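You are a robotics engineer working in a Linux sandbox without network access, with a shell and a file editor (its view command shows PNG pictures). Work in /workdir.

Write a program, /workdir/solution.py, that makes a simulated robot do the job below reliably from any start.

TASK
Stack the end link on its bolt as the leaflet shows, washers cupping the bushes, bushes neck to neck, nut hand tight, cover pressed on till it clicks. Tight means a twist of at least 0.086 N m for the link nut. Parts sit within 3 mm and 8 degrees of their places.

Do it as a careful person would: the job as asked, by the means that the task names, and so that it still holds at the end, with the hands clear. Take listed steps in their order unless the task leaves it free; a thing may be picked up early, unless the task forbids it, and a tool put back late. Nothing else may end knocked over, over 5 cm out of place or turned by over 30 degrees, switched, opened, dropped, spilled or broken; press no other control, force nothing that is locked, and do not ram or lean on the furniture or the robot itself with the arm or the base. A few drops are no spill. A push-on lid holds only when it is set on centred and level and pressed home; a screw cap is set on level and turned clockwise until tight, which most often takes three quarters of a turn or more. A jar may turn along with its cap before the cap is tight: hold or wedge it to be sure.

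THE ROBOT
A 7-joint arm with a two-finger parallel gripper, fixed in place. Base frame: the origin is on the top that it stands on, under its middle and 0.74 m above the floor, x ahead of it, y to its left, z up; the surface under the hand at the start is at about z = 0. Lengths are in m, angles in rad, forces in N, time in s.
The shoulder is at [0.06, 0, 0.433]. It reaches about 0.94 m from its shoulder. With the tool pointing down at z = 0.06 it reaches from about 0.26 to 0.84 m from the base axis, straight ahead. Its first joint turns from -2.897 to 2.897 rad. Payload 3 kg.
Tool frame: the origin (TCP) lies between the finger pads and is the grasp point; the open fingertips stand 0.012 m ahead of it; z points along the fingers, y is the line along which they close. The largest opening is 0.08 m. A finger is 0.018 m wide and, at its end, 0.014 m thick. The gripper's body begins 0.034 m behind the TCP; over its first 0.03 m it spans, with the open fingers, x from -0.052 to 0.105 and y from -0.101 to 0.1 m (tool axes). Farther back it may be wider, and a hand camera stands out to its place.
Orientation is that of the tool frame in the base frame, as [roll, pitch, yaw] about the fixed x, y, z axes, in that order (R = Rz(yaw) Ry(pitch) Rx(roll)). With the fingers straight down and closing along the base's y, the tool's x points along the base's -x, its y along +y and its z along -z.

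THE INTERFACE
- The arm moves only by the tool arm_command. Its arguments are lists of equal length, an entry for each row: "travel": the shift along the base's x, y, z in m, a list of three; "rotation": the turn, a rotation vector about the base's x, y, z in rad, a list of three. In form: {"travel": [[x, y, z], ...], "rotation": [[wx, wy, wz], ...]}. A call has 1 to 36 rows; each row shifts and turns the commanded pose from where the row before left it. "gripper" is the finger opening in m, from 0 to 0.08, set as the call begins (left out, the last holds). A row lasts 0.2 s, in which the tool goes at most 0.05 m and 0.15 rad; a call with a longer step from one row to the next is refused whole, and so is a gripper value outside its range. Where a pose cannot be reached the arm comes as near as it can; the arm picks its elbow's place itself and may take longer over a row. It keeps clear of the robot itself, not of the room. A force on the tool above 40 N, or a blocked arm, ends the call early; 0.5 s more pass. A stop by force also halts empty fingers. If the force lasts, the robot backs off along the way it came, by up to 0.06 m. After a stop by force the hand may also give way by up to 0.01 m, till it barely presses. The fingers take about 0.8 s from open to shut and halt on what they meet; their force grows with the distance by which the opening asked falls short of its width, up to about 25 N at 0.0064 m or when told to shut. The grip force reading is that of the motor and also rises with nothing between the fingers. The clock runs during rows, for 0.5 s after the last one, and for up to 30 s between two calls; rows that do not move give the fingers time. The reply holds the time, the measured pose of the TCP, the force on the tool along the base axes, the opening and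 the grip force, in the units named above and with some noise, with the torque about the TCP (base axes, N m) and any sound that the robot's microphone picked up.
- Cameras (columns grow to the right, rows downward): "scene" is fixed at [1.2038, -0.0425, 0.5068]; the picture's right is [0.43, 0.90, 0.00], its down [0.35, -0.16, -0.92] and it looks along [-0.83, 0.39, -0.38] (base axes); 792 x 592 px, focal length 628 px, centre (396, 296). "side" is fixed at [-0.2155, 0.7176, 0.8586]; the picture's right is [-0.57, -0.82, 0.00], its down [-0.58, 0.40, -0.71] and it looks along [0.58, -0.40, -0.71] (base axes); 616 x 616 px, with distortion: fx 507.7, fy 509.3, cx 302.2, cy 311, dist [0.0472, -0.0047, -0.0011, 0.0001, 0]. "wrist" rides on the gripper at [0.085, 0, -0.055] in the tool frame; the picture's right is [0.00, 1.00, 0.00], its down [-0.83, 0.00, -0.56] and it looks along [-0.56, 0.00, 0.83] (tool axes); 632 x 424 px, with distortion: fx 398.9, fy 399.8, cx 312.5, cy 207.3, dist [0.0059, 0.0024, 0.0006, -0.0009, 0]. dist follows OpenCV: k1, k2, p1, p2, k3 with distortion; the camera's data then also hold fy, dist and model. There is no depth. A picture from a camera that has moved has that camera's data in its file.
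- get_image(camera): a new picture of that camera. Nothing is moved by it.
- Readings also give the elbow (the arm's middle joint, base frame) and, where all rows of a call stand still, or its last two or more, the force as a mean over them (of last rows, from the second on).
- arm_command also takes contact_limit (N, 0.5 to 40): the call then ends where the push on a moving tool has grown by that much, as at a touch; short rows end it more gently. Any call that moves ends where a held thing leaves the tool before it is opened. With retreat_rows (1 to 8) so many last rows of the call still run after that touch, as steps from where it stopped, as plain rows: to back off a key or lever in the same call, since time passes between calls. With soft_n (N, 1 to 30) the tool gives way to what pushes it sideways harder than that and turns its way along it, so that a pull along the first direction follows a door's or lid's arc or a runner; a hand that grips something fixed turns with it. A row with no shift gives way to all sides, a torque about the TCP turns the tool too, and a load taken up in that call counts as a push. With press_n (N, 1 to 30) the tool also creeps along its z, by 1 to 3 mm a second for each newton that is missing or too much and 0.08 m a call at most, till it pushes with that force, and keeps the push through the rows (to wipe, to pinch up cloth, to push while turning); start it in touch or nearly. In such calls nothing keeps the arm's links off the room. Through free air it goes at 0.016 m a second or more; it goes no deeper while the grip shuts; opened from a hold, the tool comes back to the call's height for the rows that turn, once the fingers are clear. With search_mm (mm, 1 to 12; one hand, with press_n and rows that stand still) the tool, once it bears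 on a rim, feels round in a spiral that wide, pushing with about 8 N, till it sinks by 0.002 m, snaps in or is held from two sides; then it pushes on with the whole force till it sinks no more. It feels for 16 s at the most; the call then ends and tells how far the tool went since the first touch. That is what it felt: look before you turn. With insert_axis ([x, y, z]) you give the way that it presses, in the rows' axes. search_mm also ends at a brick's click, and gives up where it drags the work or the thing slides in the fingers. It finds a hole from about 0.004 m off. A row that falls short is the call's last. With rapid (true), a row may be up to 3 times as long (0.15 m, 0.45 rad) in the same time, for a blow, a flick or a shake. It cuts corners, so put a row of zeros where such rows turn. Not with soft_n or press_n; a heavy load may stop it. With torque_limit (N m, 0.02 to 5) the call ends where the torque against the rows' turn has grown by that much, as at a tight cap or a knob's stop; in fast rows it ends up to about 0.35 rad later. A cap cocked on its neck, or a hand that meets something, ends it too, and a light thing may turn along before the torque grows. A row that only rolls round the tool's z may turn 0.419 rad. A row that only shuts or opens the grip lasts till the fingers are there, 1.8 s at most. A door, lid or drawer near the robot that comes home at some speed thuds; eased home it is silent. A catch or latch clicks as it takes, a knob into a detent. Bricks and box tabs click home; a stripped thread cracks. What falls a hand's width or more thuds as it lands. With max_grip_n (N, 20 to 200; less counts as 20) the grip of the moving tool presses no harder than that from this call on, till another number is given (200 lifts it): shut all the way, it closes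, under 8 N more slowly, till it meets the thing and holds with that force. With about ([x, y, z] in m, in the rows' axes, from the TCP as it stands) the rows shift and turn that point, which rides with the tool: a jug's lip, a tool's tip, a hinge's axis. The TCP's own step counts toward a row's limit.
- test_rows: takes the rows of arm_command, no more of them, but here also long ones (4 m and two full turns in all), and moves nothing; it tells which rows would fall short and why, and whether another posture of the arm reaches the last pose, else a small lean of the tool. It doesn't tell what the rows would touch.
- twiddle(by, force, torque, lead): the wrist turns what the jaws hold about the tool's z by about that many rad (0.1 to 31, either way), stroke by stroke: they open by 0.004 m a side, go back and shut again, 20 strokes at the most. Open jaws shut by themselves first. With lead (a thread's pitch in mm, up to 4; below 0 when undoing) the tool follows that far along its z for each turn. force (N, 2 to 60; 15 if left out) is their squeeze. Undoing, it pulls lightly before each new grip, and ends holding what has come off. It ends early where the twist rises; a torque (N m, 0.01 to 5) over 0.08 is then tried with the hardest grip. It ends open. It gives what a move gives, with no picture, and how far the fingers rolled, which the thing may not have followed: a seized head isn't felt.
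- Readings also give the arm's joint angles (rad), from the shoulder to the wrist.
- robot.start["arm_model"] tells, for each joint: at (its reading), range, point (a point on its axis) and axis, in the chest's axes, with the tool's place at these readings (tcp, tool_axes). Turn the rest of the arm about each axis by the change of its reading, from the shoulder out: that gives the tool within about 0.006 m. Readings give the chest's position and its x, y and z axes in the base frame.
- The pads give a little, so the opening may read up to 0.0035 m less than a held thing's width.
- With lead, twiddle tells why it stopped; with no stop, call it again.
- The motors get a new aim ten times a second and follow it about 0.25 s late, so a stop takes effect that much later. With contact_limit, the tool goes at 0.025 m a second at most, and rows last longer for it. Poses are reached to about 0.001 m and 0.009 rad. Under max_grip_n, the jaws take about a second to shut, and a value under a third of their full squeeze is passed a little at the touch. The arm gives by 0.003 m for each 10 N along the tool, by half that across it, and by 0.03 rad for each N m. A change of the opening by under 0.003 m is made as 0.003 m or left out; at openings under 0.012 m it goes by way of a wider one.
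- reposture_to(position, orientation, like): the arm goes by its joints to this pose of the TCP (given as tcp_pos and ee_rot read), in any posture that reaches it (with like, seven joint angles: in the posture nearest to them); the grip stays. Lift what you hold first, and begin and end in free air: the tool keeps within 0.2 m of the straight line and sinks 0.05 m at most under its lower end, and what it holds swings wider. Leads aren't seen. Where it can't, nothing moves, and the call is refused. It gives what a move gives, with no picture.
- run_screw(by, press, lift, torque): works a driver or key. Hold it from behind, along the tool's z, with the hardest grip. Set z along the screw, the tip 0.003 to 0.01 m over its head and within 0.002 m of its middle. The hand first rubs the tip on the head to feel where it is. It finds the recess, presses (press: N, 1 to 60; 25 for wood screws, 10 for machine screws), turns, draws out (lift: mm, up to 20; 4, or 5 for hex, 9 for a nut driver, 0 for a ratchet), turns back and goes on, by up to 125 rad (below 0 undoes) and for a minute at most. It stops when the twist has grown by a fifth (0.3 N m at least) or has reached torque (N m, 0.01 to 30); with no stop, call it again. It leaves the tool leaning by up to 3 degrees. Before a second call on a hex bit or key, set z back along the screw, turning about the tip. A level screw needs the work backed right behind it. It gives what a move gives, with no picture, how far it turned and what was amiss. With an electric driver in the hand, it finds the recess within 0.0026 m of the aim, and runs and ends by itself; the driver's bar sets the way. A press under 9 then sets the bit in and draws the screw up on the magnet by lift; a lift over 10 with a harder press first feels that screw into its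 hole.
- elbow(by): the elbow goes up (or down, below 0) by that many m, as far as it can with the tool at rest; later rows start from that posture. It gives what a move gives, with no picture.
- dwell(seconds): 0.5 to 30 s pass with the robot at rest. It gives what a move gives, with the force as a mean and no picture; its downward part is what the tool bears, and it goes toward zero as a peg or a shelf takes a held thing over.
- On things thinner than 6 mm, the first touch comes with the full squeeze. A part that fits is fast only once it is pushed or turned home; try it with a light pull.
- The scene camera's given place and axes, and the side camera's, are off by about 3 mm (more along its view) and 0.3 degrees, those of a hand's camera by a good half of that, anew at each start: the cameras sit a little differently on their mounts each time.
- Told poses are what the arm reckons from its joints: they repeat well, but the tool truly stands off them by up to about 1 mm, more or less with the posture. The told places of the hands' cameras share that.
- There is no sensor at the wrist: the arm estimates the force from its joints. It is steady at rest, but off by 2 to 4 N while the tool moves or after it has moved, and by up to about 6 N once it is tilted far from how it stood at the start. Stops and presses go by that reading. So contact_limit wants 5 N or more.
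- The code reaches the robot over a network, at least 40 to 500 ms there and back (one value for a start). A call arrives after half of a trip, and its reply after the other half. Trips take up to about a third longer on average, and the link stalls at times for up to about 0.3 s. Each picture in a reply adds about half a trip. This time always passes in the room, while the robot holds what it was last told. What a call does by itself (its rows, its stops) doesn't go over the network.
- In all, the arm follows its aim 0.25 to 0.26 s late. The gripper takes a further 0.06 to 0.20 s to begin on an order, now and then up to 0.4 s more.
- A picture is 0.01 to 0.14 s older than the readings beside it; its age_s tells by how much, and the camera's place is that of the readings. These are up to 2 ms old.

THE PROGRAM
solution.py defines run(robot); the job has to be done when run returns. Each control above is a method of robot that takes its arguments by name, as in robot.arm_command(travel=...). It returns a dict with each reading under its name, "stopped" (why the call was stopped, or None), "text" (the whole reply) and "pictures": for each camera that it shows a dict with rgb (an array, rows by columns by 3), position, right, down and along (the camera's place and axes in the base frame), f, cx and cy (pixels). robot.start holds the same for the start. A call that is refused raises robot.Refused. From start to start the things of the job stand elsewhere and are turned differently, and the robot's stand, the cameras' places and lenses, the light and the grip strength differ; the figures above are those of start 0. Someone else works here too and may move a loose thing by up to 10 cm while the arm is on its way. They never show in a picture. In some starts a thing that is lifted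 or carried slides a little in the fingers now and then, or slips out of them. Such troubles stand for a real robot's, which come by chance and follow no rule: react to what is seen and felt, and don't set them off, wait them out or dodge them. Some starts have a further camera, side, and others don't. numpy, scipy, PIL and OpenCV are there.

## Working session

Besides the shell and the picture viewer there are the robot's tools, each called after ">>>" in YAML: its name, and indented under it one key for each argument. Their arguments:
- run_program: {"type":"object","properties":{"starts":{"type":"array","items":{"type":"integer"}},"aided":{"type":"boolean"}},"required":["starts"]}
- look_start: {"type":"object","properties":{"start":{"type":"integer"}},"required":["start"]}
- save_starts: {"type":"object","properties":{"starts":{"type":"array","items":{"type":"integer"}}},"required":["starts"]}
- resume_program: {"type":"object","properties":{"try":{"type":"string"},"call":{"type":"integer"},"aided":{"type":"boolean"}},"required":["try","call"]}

Start 0 reads:
time: 0.0
tcp_pos: [0.2854, 0.4543, 0.3976]
ee_rot: [3.141, 0.0, -3.141]
ft_force: [0.0, 0.0, 0.0]
torque: [0.0, 0.0, 0.0]
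opening: 0.0801
grip_force: 0.1
joint angles: [1.059, -0.082, 0.051, 2.257, 0.005, 0.967, 1.107]
elbow: [0.0838, 0.051, 0.755]
chest position: [-0.0001, -0.0002, 0.4329]
chest axes: [[1.0, -0.0002, 0.0], [0.0002, 1.0, 0.0], [0.0, 0.0, 1.0]]
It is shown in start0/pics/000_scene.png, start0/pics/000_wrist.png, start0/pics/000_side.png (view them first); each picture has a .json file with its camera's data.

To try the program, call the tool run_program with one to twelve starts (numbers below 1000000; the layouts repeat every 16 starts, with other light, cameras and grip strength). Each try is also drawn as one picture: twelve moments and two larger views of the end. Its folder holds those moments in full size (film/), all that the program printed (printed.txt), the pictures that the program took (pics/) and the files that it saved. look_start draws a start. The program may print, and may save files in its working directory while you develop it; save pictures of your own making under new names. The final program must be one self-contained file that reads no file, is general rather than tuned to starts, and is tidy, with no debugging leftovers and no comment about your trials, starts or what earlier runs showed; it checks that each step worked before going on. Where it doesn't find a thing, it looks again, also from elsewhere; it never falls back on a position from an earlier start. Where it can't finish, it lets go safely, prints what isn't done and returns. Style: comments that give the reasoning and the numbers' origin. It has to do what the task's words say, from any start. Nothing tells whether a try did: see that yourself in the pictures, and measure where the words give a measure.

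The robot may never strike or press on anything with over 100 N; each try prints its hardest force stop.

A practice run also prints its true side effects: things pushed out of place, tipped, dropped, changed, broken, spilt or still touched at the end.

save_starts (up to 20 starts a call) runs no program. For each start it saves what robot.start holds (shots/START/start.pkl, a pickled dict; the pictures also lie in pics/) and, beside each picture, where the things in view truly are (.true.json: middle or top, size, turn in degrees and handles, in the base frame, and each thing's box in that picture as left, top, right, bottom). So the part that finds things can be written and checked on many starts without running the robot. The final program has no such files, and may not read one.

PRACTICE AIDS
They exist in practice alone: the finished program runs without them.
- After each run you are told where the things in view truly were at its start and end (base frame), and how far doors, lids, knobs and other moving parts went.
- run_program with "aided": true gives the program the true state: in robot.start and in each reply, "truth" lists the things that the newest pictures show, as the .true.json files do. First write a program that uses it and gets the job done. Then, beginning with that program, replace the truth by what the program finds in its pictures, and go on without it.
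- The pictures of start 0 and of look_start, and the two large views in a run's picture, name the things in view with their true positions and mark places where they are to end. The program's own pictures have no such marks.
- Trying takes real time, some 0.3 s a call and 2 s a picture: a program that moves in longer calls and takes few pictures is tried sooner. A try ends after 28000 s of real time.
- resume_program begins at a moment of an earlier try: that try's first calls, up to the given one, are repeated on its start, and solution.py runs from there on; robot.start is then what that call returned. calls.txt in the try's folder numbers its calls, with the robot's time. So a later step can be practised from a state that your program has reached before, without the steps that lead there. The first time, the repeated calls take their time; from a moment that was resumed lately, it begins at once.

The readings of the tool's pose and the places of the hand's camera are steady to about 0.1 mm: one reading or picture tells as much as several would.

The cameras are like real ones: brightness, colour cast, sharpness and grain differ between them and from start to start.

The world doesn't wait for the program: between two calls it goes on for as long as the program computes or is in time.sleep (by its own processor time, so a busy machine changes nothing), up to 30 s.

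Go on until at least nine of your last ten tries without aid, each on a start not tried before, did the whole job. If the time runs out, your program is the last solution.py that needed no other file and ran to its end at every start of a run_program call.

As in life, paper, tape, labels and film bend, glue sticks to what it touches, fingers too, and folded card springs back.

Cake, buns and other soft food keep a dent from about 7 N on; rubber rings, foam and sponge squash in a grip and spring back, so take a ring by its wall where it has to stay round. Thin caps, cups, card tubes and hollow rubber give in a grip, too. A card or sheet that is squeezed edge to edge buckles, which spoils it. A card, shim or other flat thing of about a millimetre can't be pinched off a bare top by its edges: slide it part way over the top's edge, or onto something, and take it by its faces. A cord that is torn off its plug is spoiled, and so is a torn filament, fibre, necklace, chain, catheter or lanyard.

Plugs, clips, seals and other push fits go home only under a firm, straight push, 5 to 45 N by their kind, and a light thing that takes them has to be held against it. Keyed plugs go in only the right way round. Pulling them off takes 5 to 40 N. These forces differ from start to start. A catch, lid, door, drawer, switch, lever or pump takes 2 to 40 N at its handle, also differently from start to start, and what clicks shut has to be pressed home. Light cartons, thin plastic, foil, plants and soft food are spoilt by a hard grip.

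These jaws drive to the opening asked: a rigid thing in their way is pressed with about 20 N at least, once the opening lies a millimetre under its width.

```bash
cd /workdir; ls -laR . | head -50; cat start0/pics/*.json; nproc; python3 -c "import cv2,scipy,numpy;print(cv2.__version__,scipy.__version__,numpy.__version__)"
```

```text
.:
total 16
drwxr-xr-x  4 agent agent 4096 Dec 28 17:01 .
drwxr-xr-x 22 root  root  4096 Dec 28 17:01 ..
drwxr-xr-x  2 agent agent 4096 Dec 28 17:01 pics
drwxr-xr-x  3 agent agent 4096 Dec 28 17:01 start0

./pics:
total 8
drwxr-xr-x 2 agent agent 4096 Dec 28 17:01 .
drwxr-xr-x 4 agent agent 4096 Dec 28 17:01 ..

./start0:
total 12
drwxr-xr-x 3 agent agent 4096 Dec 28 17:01 .
drwxr-xr-x 4 agent agent 4096 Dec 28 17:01 ..
drwxr-xr-x 2 agent agent 4096 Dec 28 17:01 pics

./start0/pics:
total 1468
drwxr-xr-x 2 agent agent   4096 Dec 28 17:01 .
drwxr-xr-x 3 agent agent   4096 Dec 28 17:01 ..
-rw-r--r-- 1 agent agent    198 Jan  1  1970 000_scene.json
-rw-r--r-- 1 agent agent 589684 Jan  1  1970 000_scene.png
-rw-r--r-- 1 agent agent    277 Jan  1  1970 000_side.json
-rw-r--r-- 1 agent agent 542884 Jan  1  1970 000_side.png
-rw-r--r-- 1 agent agent    272 Jan  1  1970 000_wrist.json
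-rw-r--r-- 1 agent agent 345013 Jan  1  1970 000_wrist.png
{"position": [1.2038, -0.0425, 0.5068], "right": [0.4272, 0.9042, 0.0], "down": [0.3477, -0.1643, -0.9231], "along": [-0.8346, 0.3943, -0.3846], "f": 628.1, "cx": 396.0, "cy": 296.0, "age_s": 0.072}{"position": [-0.2155, 0.7176, 0.8586], "right": [-0.5694, -0.822, 0.0], "down": [-0.5796, 0.4015, -0.7092], "along": [0.583, -0.4038, -0.7051], "f": 507.7, "cx": 302.2, "cy": 311.0, "fy": 509.3, "dist": [0.0472, -0.0047, -0.0011, 0.0001, 0], "model": "radial", "age_s": 0.084}{"position": [0.199, 0.4542, 0.4529], "right": [-0.0006, 1.0, 0.0001], "down": [0.8268, 0.0004, 0.5625], "along": [0.5625, 0.0005, -0.8268], "f": 398.9, "cx": 312.5, "cy": 207.3, "fy": 399.8, "dist": [0.0059, 0.0024, 0.0006, -0.0009, 0], "model": "radial", "age_s": 0.081}2
4.12.0 1.16.1 2.3.5
```

View /workdir/start0/pics/000_scene.png

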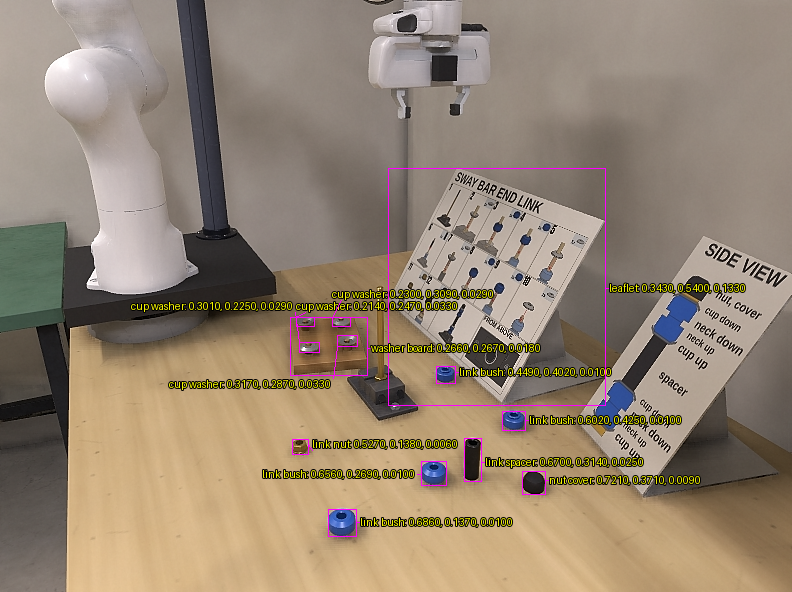

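View /workdir/start0/pics/000_wrist.png

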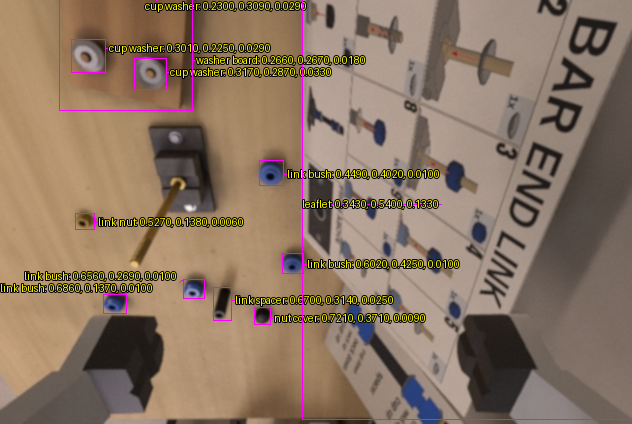

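View /workdir/start0/pics/000_side.png

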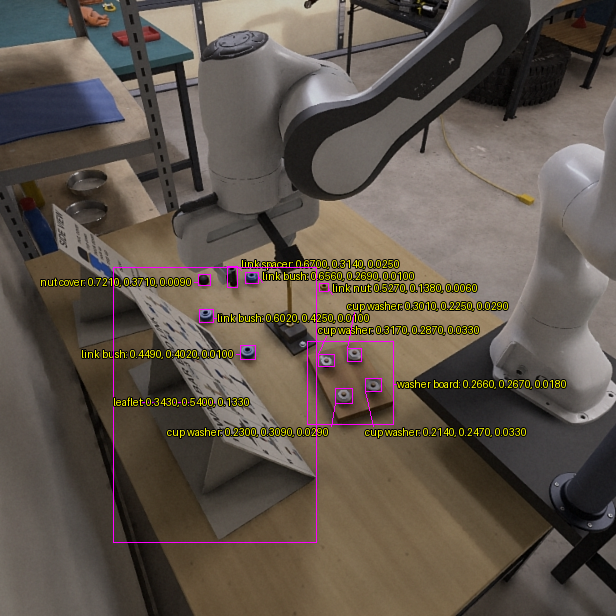

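>>> save_starts:
  starts: [0,1,2,3,4,5,6,7,8,9,10,11,12,13,14,15]

```text
shots/0: start.pkl, pics/000_scene.true.json, pics/000_wrist.true.json, pics/000_side.true.json
shots/1: start.pkl, 
shots/2: start.pkl, pics/000_scene.true.json, pics/000_wrist.true.json, pics/000_side.true.json
shots/3: start.pkl, pics/000_scene.true.json, pics/000_wrist.true.json, pics/000_side.true.json
shots/4: start.pkl, pics/000_scene.true.json, pics/000_wrist.true.json, pics/000_side.true.json
shots/5: start.pkl, pics/000_scene.true.json, pics/000_wrist.true.json, pics/000_side.true.json
shots/6: start.pkl, pics/000_scene.true.json, pics/000_wrist.true.json, pics/000_side.true.json
shots/7: start.pkl, pics/000_scene.true.json, pics/000_wrist.true.json, pics/000_side.true.json
shots/8: start.pkl, pics/000_scene.true.json, pics/000_wrist.true.json, pics/000_side.true.json
shots/9: start.pkl, pics/000_scene.true.json, pics/000_wrist.true.json, pics/000_side.true.json
shots/10: start.pkl, pics/000_scene.true.json, pics/000_wrist.true.json, pics/000_side.true.json
shots/11: start.pkl, pics/000_scene.true.json, pics/000_wrist.true.json, pics/000_side.true.json
shots/12: start.pkl, pics/000_scene.true.json, pics/000_wrist.true.json, pics/000_side.true.json
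shots/13: start.pkl, pics/000_scene.true.json, pics/000_wrist.true.json, pics/000_side.true.json
shots/14: start.pkl, pics/000_scene.true.json, pics/000_wrist.true.json, pics/000_side.true.json
shots/15: start.pkl, 
```

```bash
cd /workdir; ls -R shots/0 shots/1 shots/15; cat shots/0/pics/000_scene.true.json; echo; python3 -c "
import pickle
s=pickle.load(open('shots/0/start.pkl','rb'))
for k,v in s.items():
    if k=='pictures':
        for c,p in v.items(): print(c,{a:(b if a!='rgb' else b.shape) for a,b in p.items()})
    else: print(k,v)
s=pickle.load(open('shots/1/start.pkl','rb'))
for k,v in s.items():
    if k=='pictures':
        for c,p in v.items(): print(c,{a:(b if a!='rgb' else b.shape) for a,b in p.items()})
    else: print(k,v)
"
```

```text
shots/0:
pics
start.pkl

shots/0/pics:
000_scene.json
000_scene.png
000_scene.true.json
000_side.json
000_side.png
000_side.true.json
000_wrist.json
000_wrist.png
000_wrist.true.json

shots/1:
pics
start.pkl

shots/1/pics:
000_scene.json
000_scene.png
000_side.json
000_side.png
000_wrist.json
000_wrist.png

shots/15:
pics
start.pkl

shots/15/pics:
000_scene.json
000_scene.png
000_side.json
000_side.png
000_wrist.json
000_wrist.png
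{"time_s": 0.0, "things": [{"name": "cup washer", "centre": [0.214, 0.247, 0.033], "size": [0.032, 0.032, 0.006], "yaw": -14.0, "tilt": 0, "foot_top_z": [0.03, 0.036], "box": [296, 317, 314, 326]}, {"name": "link bush", "centre": [0.602, 0.425, 0.01], "size": [0.03, 0.03, 0.019], "yaw": -1.0, "tilt": 0, "foot_top_z": [0.0, 0.019], "box": [502, 411, 525, 430]}, {"name": "link bush", "centre": [0.686, 0.137, 0.01], "size": [0.03, 0.03, 0.019], "yaw": -20.0, "tilt": 180, "foot_top_z": [0.0, 0.019], "box": [328, 509, 356, 536]}, {"name": "cup washer", "centre": [0.23, 0.309, 0.029], "size": [0.032, 0.032, 0.006], "yaw": -14.0, "tilt": 180, "foot_top_z": [0.027, 0.032], "box": [332, 317, 350, 326]}, {"name": "link spacer", "centre": [0.67, 0.314, 0.025], "size": [0.019, 0.019, 0.05], "yaw": -134.0, "tilt": 0, "foot_top_z": [0.0, 0.05], "box": [464, 438, 481, 481]}, {"name": "cup washer", "centre": [0.317, 0.287, 0.033], "size": [0.032, 0.032, 0.006], "yaw": -14.0, "tilt": 0, "foot_top_z": [0.03, 0.036], "box": [337, 335, 357, 346]}, {"name": "link bush", "centre": [0.449, 0.402, 0.01], "size": [0.03, 0.03, 0.019], "yaw": 142.0, "tilt": 0, "foot_top_z": [0.0, 0.019], "box": [436, 366, 455, 383]}, {"name": "link bush", "centre": [0.656, 0.269, 0.01], "size": [0.03, 0.03, 0.019], "yaw": 4.0, "tilt": 180, "foot_top_z": [0.0, 0.019], "box": [421, 461, 446, 485]}, {"name": "cup washer", "centre": [0.301, 0.225, 0.029], "size": [0.032, 0.032, 0.006], "yaw": -14.0, "tilt": 180, "foot_top_z": [0.027, 0.032], "box": [299, 342, 319, 352]}, {"name": "link nut", "centre": [0.527, 0.138, 0.006], "size": [0.021, 0.02, 0.011], "yaw": -154.0, "tilt": 0, "foot_top_z": [0.0, 0.011], "box": [292, 439, 308, 454]}, {"name": "nut cover", "centre": [0.721, 0.371, 0.009], "size": [0.026, 0.026, 0.017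], "yaw": -50.0, "tilt": 0, "foot_top_z": [0.0, 0.017], "box": [522, 471, 545, 494]}, {"name": "leaflet", "centre": [0.343, 0.54, 0.133], "size": [0.42, 0.193, 0.265], "yaw": -1.0, "tilt": 0, "foot_top_z": [0.0, 0.265], "box": [388, 168, 605, 405]}, {"name": "washer board", "centre": [0.266, 0.267, 0.018], "size": [0.17, 0.12, 0.036], "yaw": -14.0, "tilt": 0, "foot_top_z": [0.0, 0.036], "box": [290, 317, 367, 375]}]}
stopped None
text time: 0.0
tcp_pos: [0.2854, 0.4543, 0.3976]
ee_rot: [3.141, 0.0, -3.141]
ft_force: [0.0, 0.0, 0.0]
torque: [0.0, 0.0, 0.0]
opening: 0.0801
grip_force: 0.1
joint angles: [1.059, -0.082, 0.051, 2.257, 0.005, 0.967, 1.107]
elbow: [0.0838, 0.051, 0.755]
chest position: [-0.0001, -0.0002, 0.4329]
chest axes: [[1.0, -0.0002, 0.0], [0.0002, 1.0, 0.0], [0.0, 0.0, 1.0]]
time 0.0
tcp_pos [0.2854, 0.4543, 0.3976]
ee_rot [3.141, 0.0, -3.141]
ft_force [0.0, 0.0, 0.0]
torque [0.0, 0.0, 0.0]
opening 0.0801
grip_force 0.1
joint angles [1.059, -0.082, 0.051, 2.257, 0.005, 0.967, 1.107]
elbow [0.0838, 0.051, 0.755]
chest position [-0.0001, -0.0002, 0.4329]
chest axes [[1.0, -0.0002, 0.0], [0.0002, 1.0, 0.0], [0.0, 0.0, 1.0]]
scene {'position': array([ 1.2038, -0.0425,  0.5068]), 'right': array([0.4272, 0.9042, 0.    ]), 'down': array([ 0.3477, -0.1643, -0.9231]), 'along': array([-0.8346,  0.3943, -0.3846]), 'f': 628.1, 'cx': 396.0, 'cy': 296.0, 'age_s': 0.072, 'rgb': (592, 792, 3)}
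wrist {'position': array([0.199 , 0.4542, 0.4529]), 'right': array([-6.e-04,  1.e+00,  1.e-04]), 'down': array([8.268e-01, 4.000e-04, 5.625e-01]), 'along': array([ 5.625e-01,  5.000e-04, -8.268e-01]), 'f': 398.9, 'cx': 312.5, 'cy': 207.3, 'fy': 399.8, 'dist': array([ 0.0059,  0.0024,  0.0006, -0.0009,  0.    ]), 'model': 'radial', 'age_s': 0.081, 'rgb': (424, 632, 3)}
side {'position': array([-0.2155,  0.7176,  0.8586]), 'right': array([-0.5694, -0.822 ,  0.    ]), 'down': array([-0.5796,  0.4015, -0.7092]), 'along': array([ 0.583 , -0.4038, -0.7051]), 'f': 507.7, 'cx': 302.2, 'cy': 311.0, 'fy': 509.3, 'dist': array([ 0.0472, -0.0047, -0.0011,  0.0001,  0.    ]), 'model': 'radial', 'age_s': 0.084, 'rgb': (616, 616, 3)}
arm_model {'at': [1.05959, -0.08273, 0.05044, 2.25741, 0.00524, 0.96691, 1.10706], 'range': [[-2.86234, 2.86234], [-1.72788, 1.72788], [-2.86234, 2.86234], [0.10472, 3.03687], [-2.86234, 2.86234], [-0.57596, 3.12414], [-3.64774, 2.07694]], 'point': [[0.06, 0.0, 0.0], [0.06, 0.0, 0.0], [0.0472, -0.0228, 0.315], [0.0838, 0.0509, 0.3218], [0.2458, 0.3756, 0.1716], [0.2458, 0.3756, 0.1716], [0.2852, 0.4543, 0.0646]], 'axis': [[0.0, 0.0, 1.0], [-0.8721, 0.4893, 0.0], [-0.0405, -0.0721, 0.9966], [-0.8956, 0.4449, -0.0042], [0.3683, 0.7361, -0.5679], [-0.8942, 0.4476, 0.0001], [-0.0002, -0.0001, -1.0]], 'slides': [False, False, False, False, False, False, False], 'tcp': [0.2851, 0.4543, -0.0354], 'tool_axes': [[-1.0, 0.0003, 0.0002], [0.0003, 1.0, -0.0001], [-0.0002, -0.0001, -1.0]]}
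stopped None
text time: 0.0
tcp_pos: [0.4459, 0.1667, 0.4261]
ee_rot: [3.141, 0.0, -3.141]
ft_force: [0.0, 0.0, 0.0]
torque: [0.0, 0.0, 0.0]
opening: 0.08
grip_force: 0.1
joint angles: [0.377, -0.379, 0.028, 2.484, 0.012, 1.037, 0.398]
elbow: [0.0222, -0.0129, 0.757]
chest position: [-0.0002, 0.0, 0.4329]
chest axes: [[1.0, 0.0, 0.0], [0.0, 1.0, 0.0], [0.0, 0.0, 1.0]]
time 0.0
tcp_pos [0.4459, 0.1667, 0.4261]
ee_rot [3.141, 0.0, -3.141]
ft_force [0.0, 0.0, 0.0]
torque [0.0, 0.0, 0.0]
opening 0.08
grip_force 0.1
joint angles [0.377, -0.379, 0.028, 2.484, 0.012, 1.037, 0.398]
elbow [0.0222, -0.0129, 0.757]
chest position [-0.0002, 0.0, 0.4329]
chest axes [[1.0, 0.0, 0.0], [0.0, 1.0, 0.0], [0.0, 0.0, 1.0]]
scene {'position': array([-0.1778,  0.6768,  0.5716]), 'right': array([-0.4312, -0.9023,  0.    ]), 'down': array([-0.3969,  0.1897, -0.898 ]), 'along': array([ 0.8103, -0.3872, -0.4399]), 'f': 736.8, 'cx': 396.0, 'cy': 296.0, 'age_s': 0.092, 'rgb': (592, 792, 3)}
wrist {'position': array([0.3624, 0.1668, 0.4811]), 'right': array([ 1.3e-03,  1.0e+00, -2.0e-04]), 'down': array([ 0.8274, -0.0009,  0.5616]), 'along': array([ 0.5616, -0.0009, -0.8274]), 'f': 398.9, 'cx': 312.5, 'cy': 207.3, 'fy': 399.8, 'dist': array([ 0.0059,  0.0024,  0.0006, -0.0009,  0.    ]), 'model': 'radial', 'age_s': 0.093, 'rgb': (424, 632, 3)}
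side {'position': array([0.8772, 0.3774, 1.1696]), 'right': array([-0.4835,  0.8753,  0.    ]), 'down': array([ 0.8384,  0.4631, -0.2875]), 'along': array([-0.2517, -0.139 , -0.9578]), 'f': 533.0, 'cx': 302.2, 'cy': 311.0, 'fy': 534.6, 'dist': array([ 0.0472, -0.0047, -0.0011,  0.0001,  0.    ]), 'model': 'radial', 'age_s': 0.1, 'rgb': (616, 616, 3)}
arm_model {'at': [0.37751, -0.37891, 0.02827, 2.48291, 0.01222, 1.0376, 0.39759], 'range': [[-2.86234, 2.86234], [-1.72788, 1.72788], [-2.86234, 2.86234], [0.10472, 3.03687], [-2.86234, 2.86234], [-0.57596, 3.12414], [-3.64774, 2.07694]], 'point': [[0.06, 0.0, 0.0], [0.06, 0.0, 0.0], [-0.0487, -0.0431, 0.2936], [0.0217, -0.0127, 0.3241], [0.3649, 0.1325, 0.1999], [0.3649, 0.1325, 0.1999], [0.446, 0.1666, 0.0929]], 'axis': [[0.0, 0.0, 1.0], [-0.3686, 0.9296, 0.0], [-0.3438, -0.1363, 0.9291], [-0.3928, 0.9196, -0.0104], [0.7939, 0.3334, -0.5084], [-0.3871, 0.922, 0.0001], [-0.0002, 0.0001, -1.0]], 'slides': [False, False, False, False, False, False, False], 'tcp': [0.446, 0.1666, -0.0071], 'tool_axes': [[-1.0, 0.0, 0.0002], [0.0, 1.0, 0.0001], [-0.0002, 0.0001, -1.0]]}
```

```bash
cd /workdir; mkdir -p dev; python3 -c "
import pickle,cv2,numpy as np,json,os
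ims=[]
for i in range(16):
    s=pickle.load(open(f'shots/{i}/start.pkl','rb'))
    print(i,s['tcp_pos'],s['ee_rot'],list(s['pictures']),[ (p['rgb'].shape,p['f']) for p in s['pictures'].values()], s['chest position'])
    ims.append(s['pictures']['scene']['rgb'][:,:,::-1])
for k in range(4):
    a=ims[4*k:4*k+4]
    cv2.imwrite(f'dev/sc{k}.png',np.vstack([np.hstack(a[:2]),np.hstack(a[2:])]))
for i in range(16):
    T={}
    for c in ['scene','wrist','side']:
        f=f'shots/{i}/pics/000_{c}.true.json'
        if os.path.exists(f):
            for t in json.load(open(f))['things']: T[(t['name'],tuple(t['centre']))]=t
    print('---',i)
    for k in sorted(T): t=T[k]; print('  ',t['name'],t['centre'],t['size'],t['yaw'],t['tilt'],t['foot_top_z'],{a:b for a,b in t.items() if a not in ('name','centre','size','yaw','tilt','foot_top_z','box')} or '')
"
```

```text
0 [0.2854, 0.4543, 0.3976] [3.141, 0.0, -3.141] ['scene', 'wrist', 'side'] [((592, 792, 3), 628.1), ((424, 632, 3), 398.9), ((616, 616, 3), 507.7)] [-0.0001, -0.0002, 0.4329]
1 [0.4459, 0.1667, 0.4261] [3.141, 0.0, -3.141] ['scene', 'wrist', 'side'] [((592, 792, 3), 736.8), ((424, 632, 3), 398.9), ((616, 616, 3), 533.0)] [-0.0002, 0.0, 0.4329]
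2 [0.4295, -0.1267, 0.4578] [3.141, 0.003, -3.138] ['scene', 'wrist', 'side'] [((592, 792, 3), 397.0), ((424, 632, 3), 398.9), ((616, 616, 3), 831.3)] [-0.0001, 0.0001, 0.4328]
3 [0.1323, -0.5391, 0.4156] [-3.141, -0.002, -3.14] ['scene', 'wrist', 'side'] [((592, 792, 3), 585.4), ((424, 632, 3), 398.9), ((616, 616, 3), 637.7)] [-0.0001, -0.0, 0.4331]
4 [0.4415, -0.0249, 0.4058] [-3.138, 0.005, -3.135] ['scene', 'wrist', 'side'] [((592, 792, 3), 704.2), ((424, 632, 3), 398.9), ((616, 616, 3), 551.2)] [-0.0001, -0.0001, 0.4329]
5 [0.2387, 0.3828, 0.4367] [-3.142, 0.0, -3.142] ['scene', 'wrist', 'side'] [((592, 792, 3), 727.9), ((424, 632, 3), 398.9), ((616, 616, 3), 628.3)] [0.0002, -0.0, 0.4332]
6 [0.1996, -0.3262, 0.4444] [3.142, 0.0, -3.14] ['scene', 'wrist', 'side'] [((592, 792, 3), 342.1), ((424, 632, 3), 398.9), ((616, 616, 3), 597.8)] [0.0001, -0.0, 0.433]
7 [0.402, -0.2585, 0.4393] [3.142, 0.0, -3.142] ['scene', 'wrist', 'side'] [((592, 792, 3), 353.3), ((424, 632, 3), 398.9), ((616, 616, 3), 523.6)] [-0.0002, 0.0, 0.433]
8 [0.0658, -0.4513, 0.4218] [3.142, 0.0, -3.139] ['scene', 'wrist', 'side'] [((592, 792, 3), 337.7), ((424, 632, 3), 398.9), ((616, 616, 3), 538.9)] [-0.0001, 0.0001, 0.4328]
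9 [0.3584, 0.3929, 0.3905] [-3.141, 0.0, 3.142] ['scene', 'wrist', 'side'] [((592, 792, 3), 314.6), ((424, 632, 3), 398.9), ((616, 616, 3), 656.2)] [-0.0002, -0.0, 0.4331]
10 [0.4175, 0.2471, 0.3884] [3.141, 0.0, -3.142] ['scene', 'wrist', 'side'] [((592, 792, 3), 788.6), ((424, 632, 3), 398.9), ((616, 616, 3), 492.0)] [0.0002, -0.0001, 0.433]
11 [0.2811, 0.3823, 0.3697] [3.142, 0.0, 3.142] ['scene', 'wrist', 'side'] [((592, 792, 3), 608.7), ((424, 632, 3), 398.9), ((616, 616, 3), 644.3)] [-0.0001, -0.0, 0.433]
12 [0.3549, 0.1508, 0.449] [3.142, 0.0, -3.142] ['scene', 'wrist', 'side'] [((592, 792, 3), 615.5), ((424, 632, 3), 398.9), ((616, 616, 3), 616.5)] [0.0001, 0.0001, 0.4328]
13 [0.3264, 0.2036, 0.457] [3.14, -0.001, -3.142] ['scene', 'wrist', 'side'] [((592, 792, 3), 647.8), ((424, 632, 3), 398.9), ((616, 616, 3), 520.7)] [0.0, 0.0001, 0.433]
14 [0.1713, 0.4296, 0.4141] [-3.141, 0.0, 3.141] ['scene', 'wrist', 'side'] [((592, 792, 3), 653.2), ((424, 632, 3), 398.9), ((616, 616, 3), 638.6)] [0.0001, 0.0002, 0.4331]
15 [0.2036, 0.3645, 0.4213] [3.142, 0.0, -3.141] ['scene', 'wrist', 'side'] [((592, 792, 3), 716.5), ((424, 632, 3), 398.9), ((616, 616, 3), 831.3)] [-0.0001, 0.0001, 0.4331]
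--- 0
   cup washer [0.214, 0.247, 0.033] [0.032, 0.032, 0.006] -14.0 0 [0.03, 0.036] 
   cup washer [0.23, 0.309, 0.029] [0.032, 0.032, 0.006] -14.0 180 [0.027, 0.032] 
   cup washer [0.301, 0.225, 0.029] [0.032, 0.032, 0.006] -14.0 180 [0.027, 0.032] 
   cup washer [0.317, 0.287, 0.033] [0.032, 0.032, 0.006] -14.0 0 [0.03, 0.036] 
   leaflet [0.343, 0.54, 0.133] [0.42, 0.193, 0.265] -1.0 0 [0.0, 0.265] 
   link bush [0.449, 0.402, 0.01] [0.03, 0.03, 0.019] 142.0 0 [0.0, 0.019] 
   link bush [0.602, 0.425, 0.01] [0.03, 0.03, 0.019] -1.0 0 [0.0, 0.019] 
   link bush [0.656, 0.269, 0.01] [0.03, 0.03, 0.019] 4.0 180 [0.0, 0.019] 
   link bush [0.686, 0.137, 0.01] [0.03, 0.03, 0.019] -20.0 180 [0.0, 0.019] 
   link nut [0.527, 0.138, 0.006] [0.021, 0.02, 0.011] -154.0 0 [0.0, 0.011] 
   link spacer [0.67, 0.314, 0.025] [0.019, 0.019, 0.05] -134.0 0 [0.0, 0.05] 
   nut cover [0.721, 0.371, 0.009] [0.026, 0.026, 0.017] -50.0 0 [0.0, 0.017] 
   washer board [0.266, 0.267, 0.018] [0.17, 0.12, 0.036] -14.0 0 [0.0, 0.036] 
--- 1
--- 2
   cup washer [0.462, 0.32, 0.029] [0.032, 0.032, 0.006] -132.0 180 [0.027, 0.032] 
   cup washer [0.51, 0.278, 0.033] [0.032, 0.032, 0.006] -132.0 0 [0.03, 0.036] 
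   cup washer [0.522, 0.387, 0.033] [0.032, 0.032, 0.006] -132.0 0 [0.03, 0.036] 
   cup washer [0.569, 0.345, 0.029] [0.032, 0.032, 0.006] -132.0 180 [0.027, 0.032] 
   link bush [0.336, -0.155, 0.01] [0.03, 0.03, 0.019] -114.0 180 [0.0, 0.019] 
   link bush [0.362, -0.06, 0.01] [0.03, 0.03, 0.019] -156.0 180 [0.0, 0.019] 
   link bush [0.468, -0.135, 0.01] [0.03, 0.03, 0.019] -179.0 0 [0.0, 0.019] 
   link bush [0.515, 0.183, 0.01] [0.03, 0.03, 0.019] 74.0 0 [0.0, 0.019] 
   link nut [0.407, 0.157, 0.006] [0.021, 0.02, 0.011] 47.0 0 [0.0, 0.011] 
   link spacer [0.452, -0.073, 0.025] [0.019, 0.019, 0.05] 40.0 0 [0.0, 0.05] 
   nut cover [0.254, -0.158, 0.009] [0.026, 0.026, 0.017] 160.0 0 [0.0, 0.017] 
   side view leaflet [0.425, -0.338, 0.133] [0.16, 0.193, 0.265] -130.0 0 [0.0, 0.265] 
--- 3
   cup washer [0.168, -0.39, 0.033] [0.032, 0.032, 0.006] -19.0 0 [0.03, 0.036] 
   cup washer [0.189, -0.329, 0.029] [0.032, 0.032, 0.006] -19.0 180 [0.027, 0.032] 
   cup washer [0.253, -0.419, 0.029] [0.032, 0.032, 0.006] -19.0 180 [0.027, 0.032] 
   cup washer [0.274, -0.359, 0.033] [0.032, 0.032, 0.006] -19.0 0 [0.03, 0.036] 
   link bush [0.361, -0.415, 0.01] [0.03, 0.03, 0.019] 10.0 0 [0.0, 0.019] 
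   link bush [0.604, -0.179, 0.01] [0.03, 0.03, 0.019] 62.0 0 [0.0, 0.019] 
   link bush [0.625, -0.28, 0.01] [0.03, 0.03, 0.019] 3.0 180 [0.0, 0.019] 
   link bush [0.782, -0.36, 0.01] [0.03, 0.03, 0.019] -13.0 180 [0.0, 0.019] 
   link nut [0.716, -0.151, 0.006] [0.021, 0.02, 0.011] -25.0 0 [0.0, 0.011] 
   link spacer [0.665, -0.206, 0.025] [0.019, 0.019, 0.05] -94.0 0 [0.0, 0.05] 
   nut cover [0.541, -0.312, 0.009] [0.026, 0.026, 0.017] -63.0 0 [0.0, 0.017] 
   washer board [0.221, -0.374, 0.018] [0.17, 0.12, 0.036] -19.0 0 [0.0, 0.036] 
--- 4
   cup washer [0.732, 0.297, 0.029] [0.032, 0.032, 0.006] -160.0 180 [0.027, 0.032] 
   cup washer [0.754, 0.237, 0.033] [0.032, 0.032, 0.006] -160.0 0 [0.03, 0.036] 
   cup washer [0.816, 0.328, 0.033] [0.032, 0.032, 0.006] -160.0 0 [0.03, 0.036] 
   cup washer [0.838, 0.267, 0.029] [0.032, 0.032, 0.006] -160.0 180 [0.027, 0.032] 
   link bush [0.39, -0.026, 0.01] [0.03, 0.03, 0.019] -152.0 180 [0.0, 0.019] 
   link bush [0.469, 0.048, 0.01] [0.03, 0.03, 0.019] -165.0 180 [0.0, 0.019] 
   link bush [0.597, 0.261, 0.01] [0.03, 0.03, 0.019] 21.0 0 [0.0, 0.019] 
   link bush [0.631, 0.111, 0.01] [0.03, 0.03, 0.019] 78.0 0 [0.0, 0.019] 
   link nut [0.525, -0.101, 0.006] [0.021, 0.02, 0.011] 37.0 0 [0.0, 0.011] 
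   link spacer [0.392, 0.047, 0.025] [0.019, 0.019, 0.05] -140.0 0 [0.0, 0.05] 
   nut cover [0.449, 0.199, 0.009] [0.026, 0.026, 0.017] -178.0 0 [0.0, 0.017] 
   side view leaflet [0.558, -0.286, 0.133] [0.16, 0.193, 0.265] -131.0 0 [0.0, 0.265] 
--- 5
   cup washer [0.22, 0.296, 0.033] [0.032, 0.032, 0.006] -28.0 0 [0.03, 0.036] 
   cup washer [0.249, 0.352, 0.029] [0.032, 0.032, 0.006] -28.0 180 [0.027, 0.032] 
   cup washer [0.299, 0.254, 0.029] [0.032, 0.032, 0.006] -28.0 180 [0.027, 0.032] 
   cup washer [0.329, 0.311, 0.033] [0.032, 0.032, 0.006] -28.0 0 [0.03, 0.036] 
   leaflet [0.329, 0.51, 0.133] [0.42, 0.193, 0.265] 1.0 0 [0.0, 0.265] 
   link bush [0.477, 0.133, 0.01] [0.03, 0.03, 0.019] 127.0 0 [0.0, 0.019] 
   link bush [0.508, 0.19, 0.01] [0.03, 0.03, 0.019] 72.0 0 [0.0, 0.019] 
   link bush [0.626, 0.338, 0.01] [0.03, 0.03, 0.019] -19.0 180 [0.0, 0.019] 
   link bush [0.698, 0.192, 0.01] [0.03, 0.03, 0.019] 14.0 180 [0.0, 0.019] 
   link nut [0.656, 0.467, 0.006] [0.021, 0.02, 0.011] -32.0 0 [0.0, 0.011] 
   link spacer [0.593, 0.152, 0.025] [0.019, 0.019, 0.05] 84.0 0 [0.0, 0.05] 
   nut cover [0.807, 0.168, 0.009] [0.026, 0.026, 0.017] 116.0 0 [0.0, 0.017] 
   washer board [0.274, 0.303, 0.018] [0.17, 0.12, 0.036] -28.0 0 [0.0, 0.036] 
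--- 6
   cup washer [0.56, -0.118, 0.033] [0.032, 0.032, 0.006] 153.0 0 [0.03, 0.036] 
   cup washer [0.589, -0.061, 0.029] [0.032, 0.032, 0.006] 153.0 180 [0.027, 0.032] 
   cup washer [0.64, -0.159, 0.029] [0.032, 0.032, 0.006] 153.0 180 [0.027, 0.032] 
   cup washer [0.669, -0.102, 0.033] [0.032, 0.032, 0.006] 153.0 0 [0.03, 0.036] 
   link bush [0.278, -0.275, 0.01] [0.03, 0.03, 0.019] -149.0 180 [0.0, 0.019] 
   link bush [0.318, -0.184, 0.01] [0.03, 0.03, 0.019] -153.0 180 [0.0, 0.019] 
   link bush [0.424, -0.343, 0.01] [0.03, 0.03, 0.019] 155.0 0 [0.0, 0.019] 
   link bush [0.504, -0.3, 0.01] [0.03, 0.03, 0.019] 63.0 0 [0.0, 0.019] 
   link nut [0.179, -0.242, 0.006] [0.021, 0.02, 0.011] 154.0 0 [0.0, 0.011] 
   link spacer [0.254, -0.339, 0.025] [0.019, 0.019, 0.05] 37.0 0 [0.0, 0.05] 
   nut cover [0.316, -0.356, 0.009] [0.026, 0.026, 0.017] 180.0 0 [0.0, 0.017] 
   side view leaflet [0.196, -0.542, 0.133] [0.16, 0.193, 0.265] 178.0 0 [0.0, 0.265] 
--- 7
   cup washer [0.552, 0.223, 0.029] [0.032, 0.032, 0.006] -140.0 180 [0.027, 0.032] 
   cup washer [0.594, 0.173, 0.033] [0.032, 0.032, 0.006] -140.0 0 [0.03, 0.036] 
   cup washer [0.622, 0.28, 0.033] [0.032, 0.032, 0.006] -140.0 0 [0.03, 0.036] 
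   cup washer [0.663, 0.231, 0.029] [0.032, 0.032, 0.006] -140.0 180 [0.027, 0.032] 
   link bush [0.273, -0.132, 0.01] [0.03, 0.03, 0.019] -135.0 180 [0.0, 0.019] 
   link bush [0.276, -0.054, 0.01] [0.03, 0.03, 0.019] -169.0 0 [0.0, 0.019] 
   link bush [0.308, 0.065, 0.01] [0.03, 0.03, 0.019] -161.0 180 [0.0, 0.019] 
   link bush [0.36, 0.128, 0.01] [0.03, 0.03, 0.019] 40.0 0 [0.0, 0.019] 
   link nut [0.237, -0.191, 0.006] [0.021, 0.02, 0.011] 112.0 0 [0.0, 0.011] 
   link spacer [0.455, -0.076, 0.025] [0.019, 0.019, 0.05] -59.0 0 [0.0, 0.05] 
   nut cover [0.44, 0.094, 0.009] [0.026, 0.026, 0.017] -34.0 0 [0.0, 0.017] 
   side view leaflet [0.467, -0.376, 0.133] [0.16, 0.193, 0.265] -140.0 0 [0.0, 0.265] 
--- 8
   cup washer [0.636, -0.275, 0.033] [0.032, 0.032, 0.006] 155.0 0 [0.03, 0.036] 
   cup washer [0.663, -0.217, 0.029] [0.032, 0.032, 0.006] 155.0 180 [0.027, 0.032] 
   cup washer [0.718, -0.313, 0.029] [0.032, 0.032, 0.006] 155.0 180 [0.027, 0.032] 
   cup washer [0.745, -0.255, 0.033] [0.032, 0.032, 0.006] 155.0 0 [0.03, 0.036] 
   link bush [0.004, -0.304, 0.01] [0.03, 0.03, 0.019] -145.0 0 [0.0, 0.019] 
   link bush [0.12, -0.189, 0.01] [0.03, 0.03, 0.019] 162.0 180 [0.0, 0.019] 
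   link bush [0.311, -0.267, 0.01] [0.03, 0.03, 0.019] 170.0 180 [0.0, 0.019] 
   link bush [0.338, -0.37, 0.01] [0.03, 0.03, 0.019] -113.0 0 [0.0, 0.019] 
   link nut [0.278, -0.364, 0.006] [0.021, 0.02, 0.011] -60.0 0 [0.0, 0.011] 
   link spacer [0.458, -0.421, 0.025] [0.019, 0.019, 0.05] -179.0 0 [0.0, 0.05] 
   nut cover [0.238, -0.251, 0.009] [0.026, 0.026, 0.017] 172.0 0 [0.0, 0.017] 
   side view leaflet [0.077, -0.574, 0.133] [0.16, 0.193, 0.265] 143.0 0 [0.0, 0.265] 
--- 9
   cup washer [0.228, 0.294, 0.029] [0.032, 0.032, 0.006] 17.0 180 [0.027, 0.032] 
   cup washer [0.246, 0.233, 0.033] [0.032, 0.032, 0.006] 17.0 0 [0.03, 0.036] 
   cup washer [0.314, 0.32, 0.033] [0.032, 0.032, 0.006] 17.0 0 [0.03, 0.036] 
   cup washer [0.332, 0.259, 0.029] [0.032, 0.032, 0.006] 17.0 180 [0.027, 0.032] 
   leaflet [0.39, 0.491, 0.133] [0.42, 0.193, 0.265] -1.0 0 [0.0, 0.265] 
   link bush [0.569, 0.162, 0.01] [0.03, 0.03, 0.019] -151.0 0 [0.0, 0.019] 
   link bush [0.578, 0.268, 0.01] [0.03, 0.03, 0.019] -36.0 0 [0.0, 0.019] 
   link bush [0.649, 0.224, 0.01] [0.03, 0.03, 0.019] -15.0 180 [0.0, 0.019] 
   link bush [0.787, 0.246, 0.01] [0.03, 0.03, 0.019] 19.0 180 [0.0, 0.019] 
   link nut [0.79, 0.298, 0.006] [0.021, 0.02, 0.011] 3.0 0 [0.0, 0.011] 
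   link spacer [0.803, 0.154, 0.025] [0.019, 0.019, 0.05] -106.0 0 [0.0, 0.05] 
   nut cover [0.7, 0.205, 0.009] [0.026, 0.026, 0.017] 103.0 0 [0.0, 0.017] 
   washer board [0.28, 0.277, 0.018] [0.17, 0.12, 0.036] 17.0 0 [0.0, 0.036] 
--- 10
   cup washer [0.233, 0.15, 0.033] [0.032, 0.032, 0.006] -17.0 0 [0.03, 0.036] 
   cup washer [0.252, 0.212, 0.029] [0.032, 0.032, 0.006] -17.0 180 [0.027, 0.032] 
   cup washer [0.319, 0.124, 0.029] [0.032, 0.032, 0.006] -17.0 180 [0.027, 0.032] 
   cup washer [0.338, 0.185, 0.033] [0.032, 0.032, 0.006] -17.0 0 [0.03, 0.036] 
   leaflet [0.323, 0.507, 0.133] [0.42, 0.193, 0.265] -5.0 0 [0.0, 0.265] 
   link bush [0.388, 0.311, 0.01] [0.03, 0.03, 0.019] 89.0 0 [0.0, 0.019] 
   link bush [0.547, 0.116, 0.01] [0.03, 0.03, 0.019] 95.0 0 [0.0, 0.019] 
   link bush [0.6, 0.282, 0.01] [0.03, 0.03, 0.019] -24.0 180 [0.0, 0.019] 
   link bush [0.722, 0.171, 0.01] [0.03, 0.03, 0.019] -39.0 180 [0.0, 0.019] 
   link nut [0.503, 0.339, 0.006] [0.021, 0.02, 0.011] -41.0 0 [0.0, 0.011] 
   link spacer [0.426, 0.189, 0.025] [0.019, 0.019, 0.05] -132.0 0 [0.0, 0.05] 
   nut cover [0.844, 0.275, 0.009] [0.026, 0.026, 0.017] -17.0 0 [0.0, 0.017] 
   washer board [0.285, 0.168, 0.018] [0.17, 0.12, 0.036] -17.0 0 [0.0, 0.036] 
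--- 11
   cup washer [0.631, 0.351, 0.029] [0.032, 0.032, 0.006] -168.0 180 [0.027, 0.032] 
   cup washer [0.644, 0.288, 0.033] [0.032, 0.032, 0.006] -168.0 0 [0.03, 0.036] 
   cup washer [0.719, 0.369, 0.033] [0.032, 0.032, 0.006] -168.0 0 [0.03, 0.036] 
   cup washer [0.732, 0.306, 0.029] [0.032, 0.032, 0.006] -168.0 180 [0.027, 0.032] 
   link bush [0.257, 0.058, 0.01] [0.03, 0.03, 0.019] -162.0 180 [0.0, 0.019] 
   link bush [0.345, -0.084, 0.01] [0.03, 0.03, 0.019] -92.0 0 [0.0, 0.019] 
   link bush [0.423, -0.071, 0.01] [0.03, 0.03, 0.019] -102.0 180 [0.0, 0.019] 
   link bush [0.463, 0.19, 0.01] [0.03, 0.03, 0.019] -109.0 0 [0.0, 0.019] 
   link nut [0.37, 0.177, 0.006] [0.021, 0.02, 0.011] -55.0 0 [0.0, 0.011] 
   link spacer [0.581, 0.194, 0.025] [0.019, 0.019, 0.05] -89.0 0 [0.0, 0.05] 
   nut cover [0.24, -0.144, 0.009] [0.026, 0.026, 0.017] 128.0 0 [0.0, 0.017] 
--- 12
   cup washer [0.734, 0.218, 0.029] [0.032, 0.032, 0.006] -117.0 180 [0.027, 0.032] 
   cup washer [0.775, 0.298, 0.033] [0.032, 0.032, 0.006] -117.0 0 [0.03, 0.036] 
   cup washer [0.791, 0.189, 0.033] [0.032, 0.032, 0.006] -117.0 0 [0.03, 0.036] 
   cup washer [0.832, 0.269, 0.029] [0.032, 0.032, 0.006] -117.0 180 [0.027, 0.032] 
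   link bush [0.306, -0.042, 0.01] [0.03, 0.03, 0.019] -165.0 180 [0.0, 0.019] 
   link bush [0.309, 0.167, 0.01] [0.03, 0.03, 0.019] 126.0 0 [0.0, 0.019] 
   link bush [0.441, 0.008, 0.01] [0.03, 0.03, 0.019] -109.0 180 [0.0, 0.019] 
   link bush [0.458, -0.14, 0.01] [0.03, 0.03, 0.019] -78.0 0 [0.0, 0.019] 
   link nut [0.297, -0.179, 0.006] [0.021, 0.02, 0.011] -29.0 0 [0.0, 0.011] 
   link spacer [0.358, -0.091, 0.025] [0.019, 0.019, 0.05] 57.0 0 [0.0, 0.05] 
   nut cover [0.395, 0.098, 0.009] [0.026, 0.026, 0.017] 14.0 0 [0.0, 0.017] 
--- 13
   cup washer [0.045, 0.324, 0.033] [0.032, 0.032, 0.006] -24.0 0 [0.03, 0.036] 
   cup washer [0.071, 0.382, 0.029] [0.032, 0.032, 0.006] -24.0 180 [0.027, 0.032] 
   cup washer [0.127, 0.287, 0.029] [0.032, 0.032, 0.006] -24.0 180 [0.027, 0.032] 
   cup washer [0.153, 0.345, 0.033] [0.032, 0.032, 0.006] -24.0 0 [0.03, 0.036] 
   link bush [0.429, 0.312, 0.01] [0.03, 0.03, 0.019] 2.0 180 [0.0, 0.019] 
   link bush [0.475, 0.22, 0.01] [0.03, 0.03, 0.019] -32.0 0 [0.0, 0.019] 
   link bush [0.579, 0.207, 0.01] [0.03, 0.03, 0.019] 11.0 180 [0.0, 0.019] 
   link bush [0.632, 0.42, 0.01] [0.03, 0.03, 0.019] -113.0 0 [0.0, 0.019] 
   link nut [0.589, 0.371, 0.006] [0.021, 0.02, 0.011] -87.0 0 [0.0, 0.011] 
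   link spacer [0.457, 0.36, 0.025] [0.019, 0.019, 0.05] -88.0 0 [0.0, 0.05] 
   nut cover [0.669, 0.36, 0.009] [0.026, 0.026, 0.017] 114.0 0 [0.0, 0.017] 
--- 14
   cup washer [0.054, 0.318, 0.033] [0.032, 0.032, 0.006] -3.0 0 [0.03, 0.036] 
   cup washer [0.058, 0.382, 0.029] [0.032, 0.032, 0.006] -3.0 180 [0.027, 0.032] 
   cup washer [0.144, 0.313, 0.029] [0.032, 0.032, 0.006] -3.0 180 [0.027, 0.032] 
   cup washer [0.148, 0.377, 0.033] [0.032, 0.032, 0.006] -3.0 0 [0.03, 0.036] 
   leaflet [0.149, 0.572, 0.133] [0.42, 0.193, 0.265] 5.0 0 [0.0, 0.265] 
   link bush [0.412, 0.356, 0.01] [0.03, 0.03, 0.019] -13.0 180 [0.0, 0.019] 
   link bush [0.505, 0.352, 0.01] [0.03, 0.03, 0.019] -49.0 0 [0.0, 0.019] 
   link bush [0.644, 0.297, 0.01] [0.03, 0.03, 0.019] -3.0 180 [0.0, 0.019] 
   link bush [0.747, 0.305, 0.01] [0.03, 0.03, 0.019] 79.0 0 [0.0, 0.019] 
   link nut [0.606, 0.398, 0.006] [0.021, 0.02, 0.011] -8.0 0 [0.0, 0.011] 
   link spacer [0.331, 0.236, 0.025] [0.019, 0.019, 0.05] -93.0 0 [0.0, 0.05] 
   nut cover [0.321, 0.397, 0.009] [0.026, 0.026, 0.017] 171.0 0 [0.0, 0.017] 
   washer board [0.101, 0.348, 0.018] [0.17, 0.12, 0.036] -3.0 0 [0.0, 0.036] 
--- 15
```

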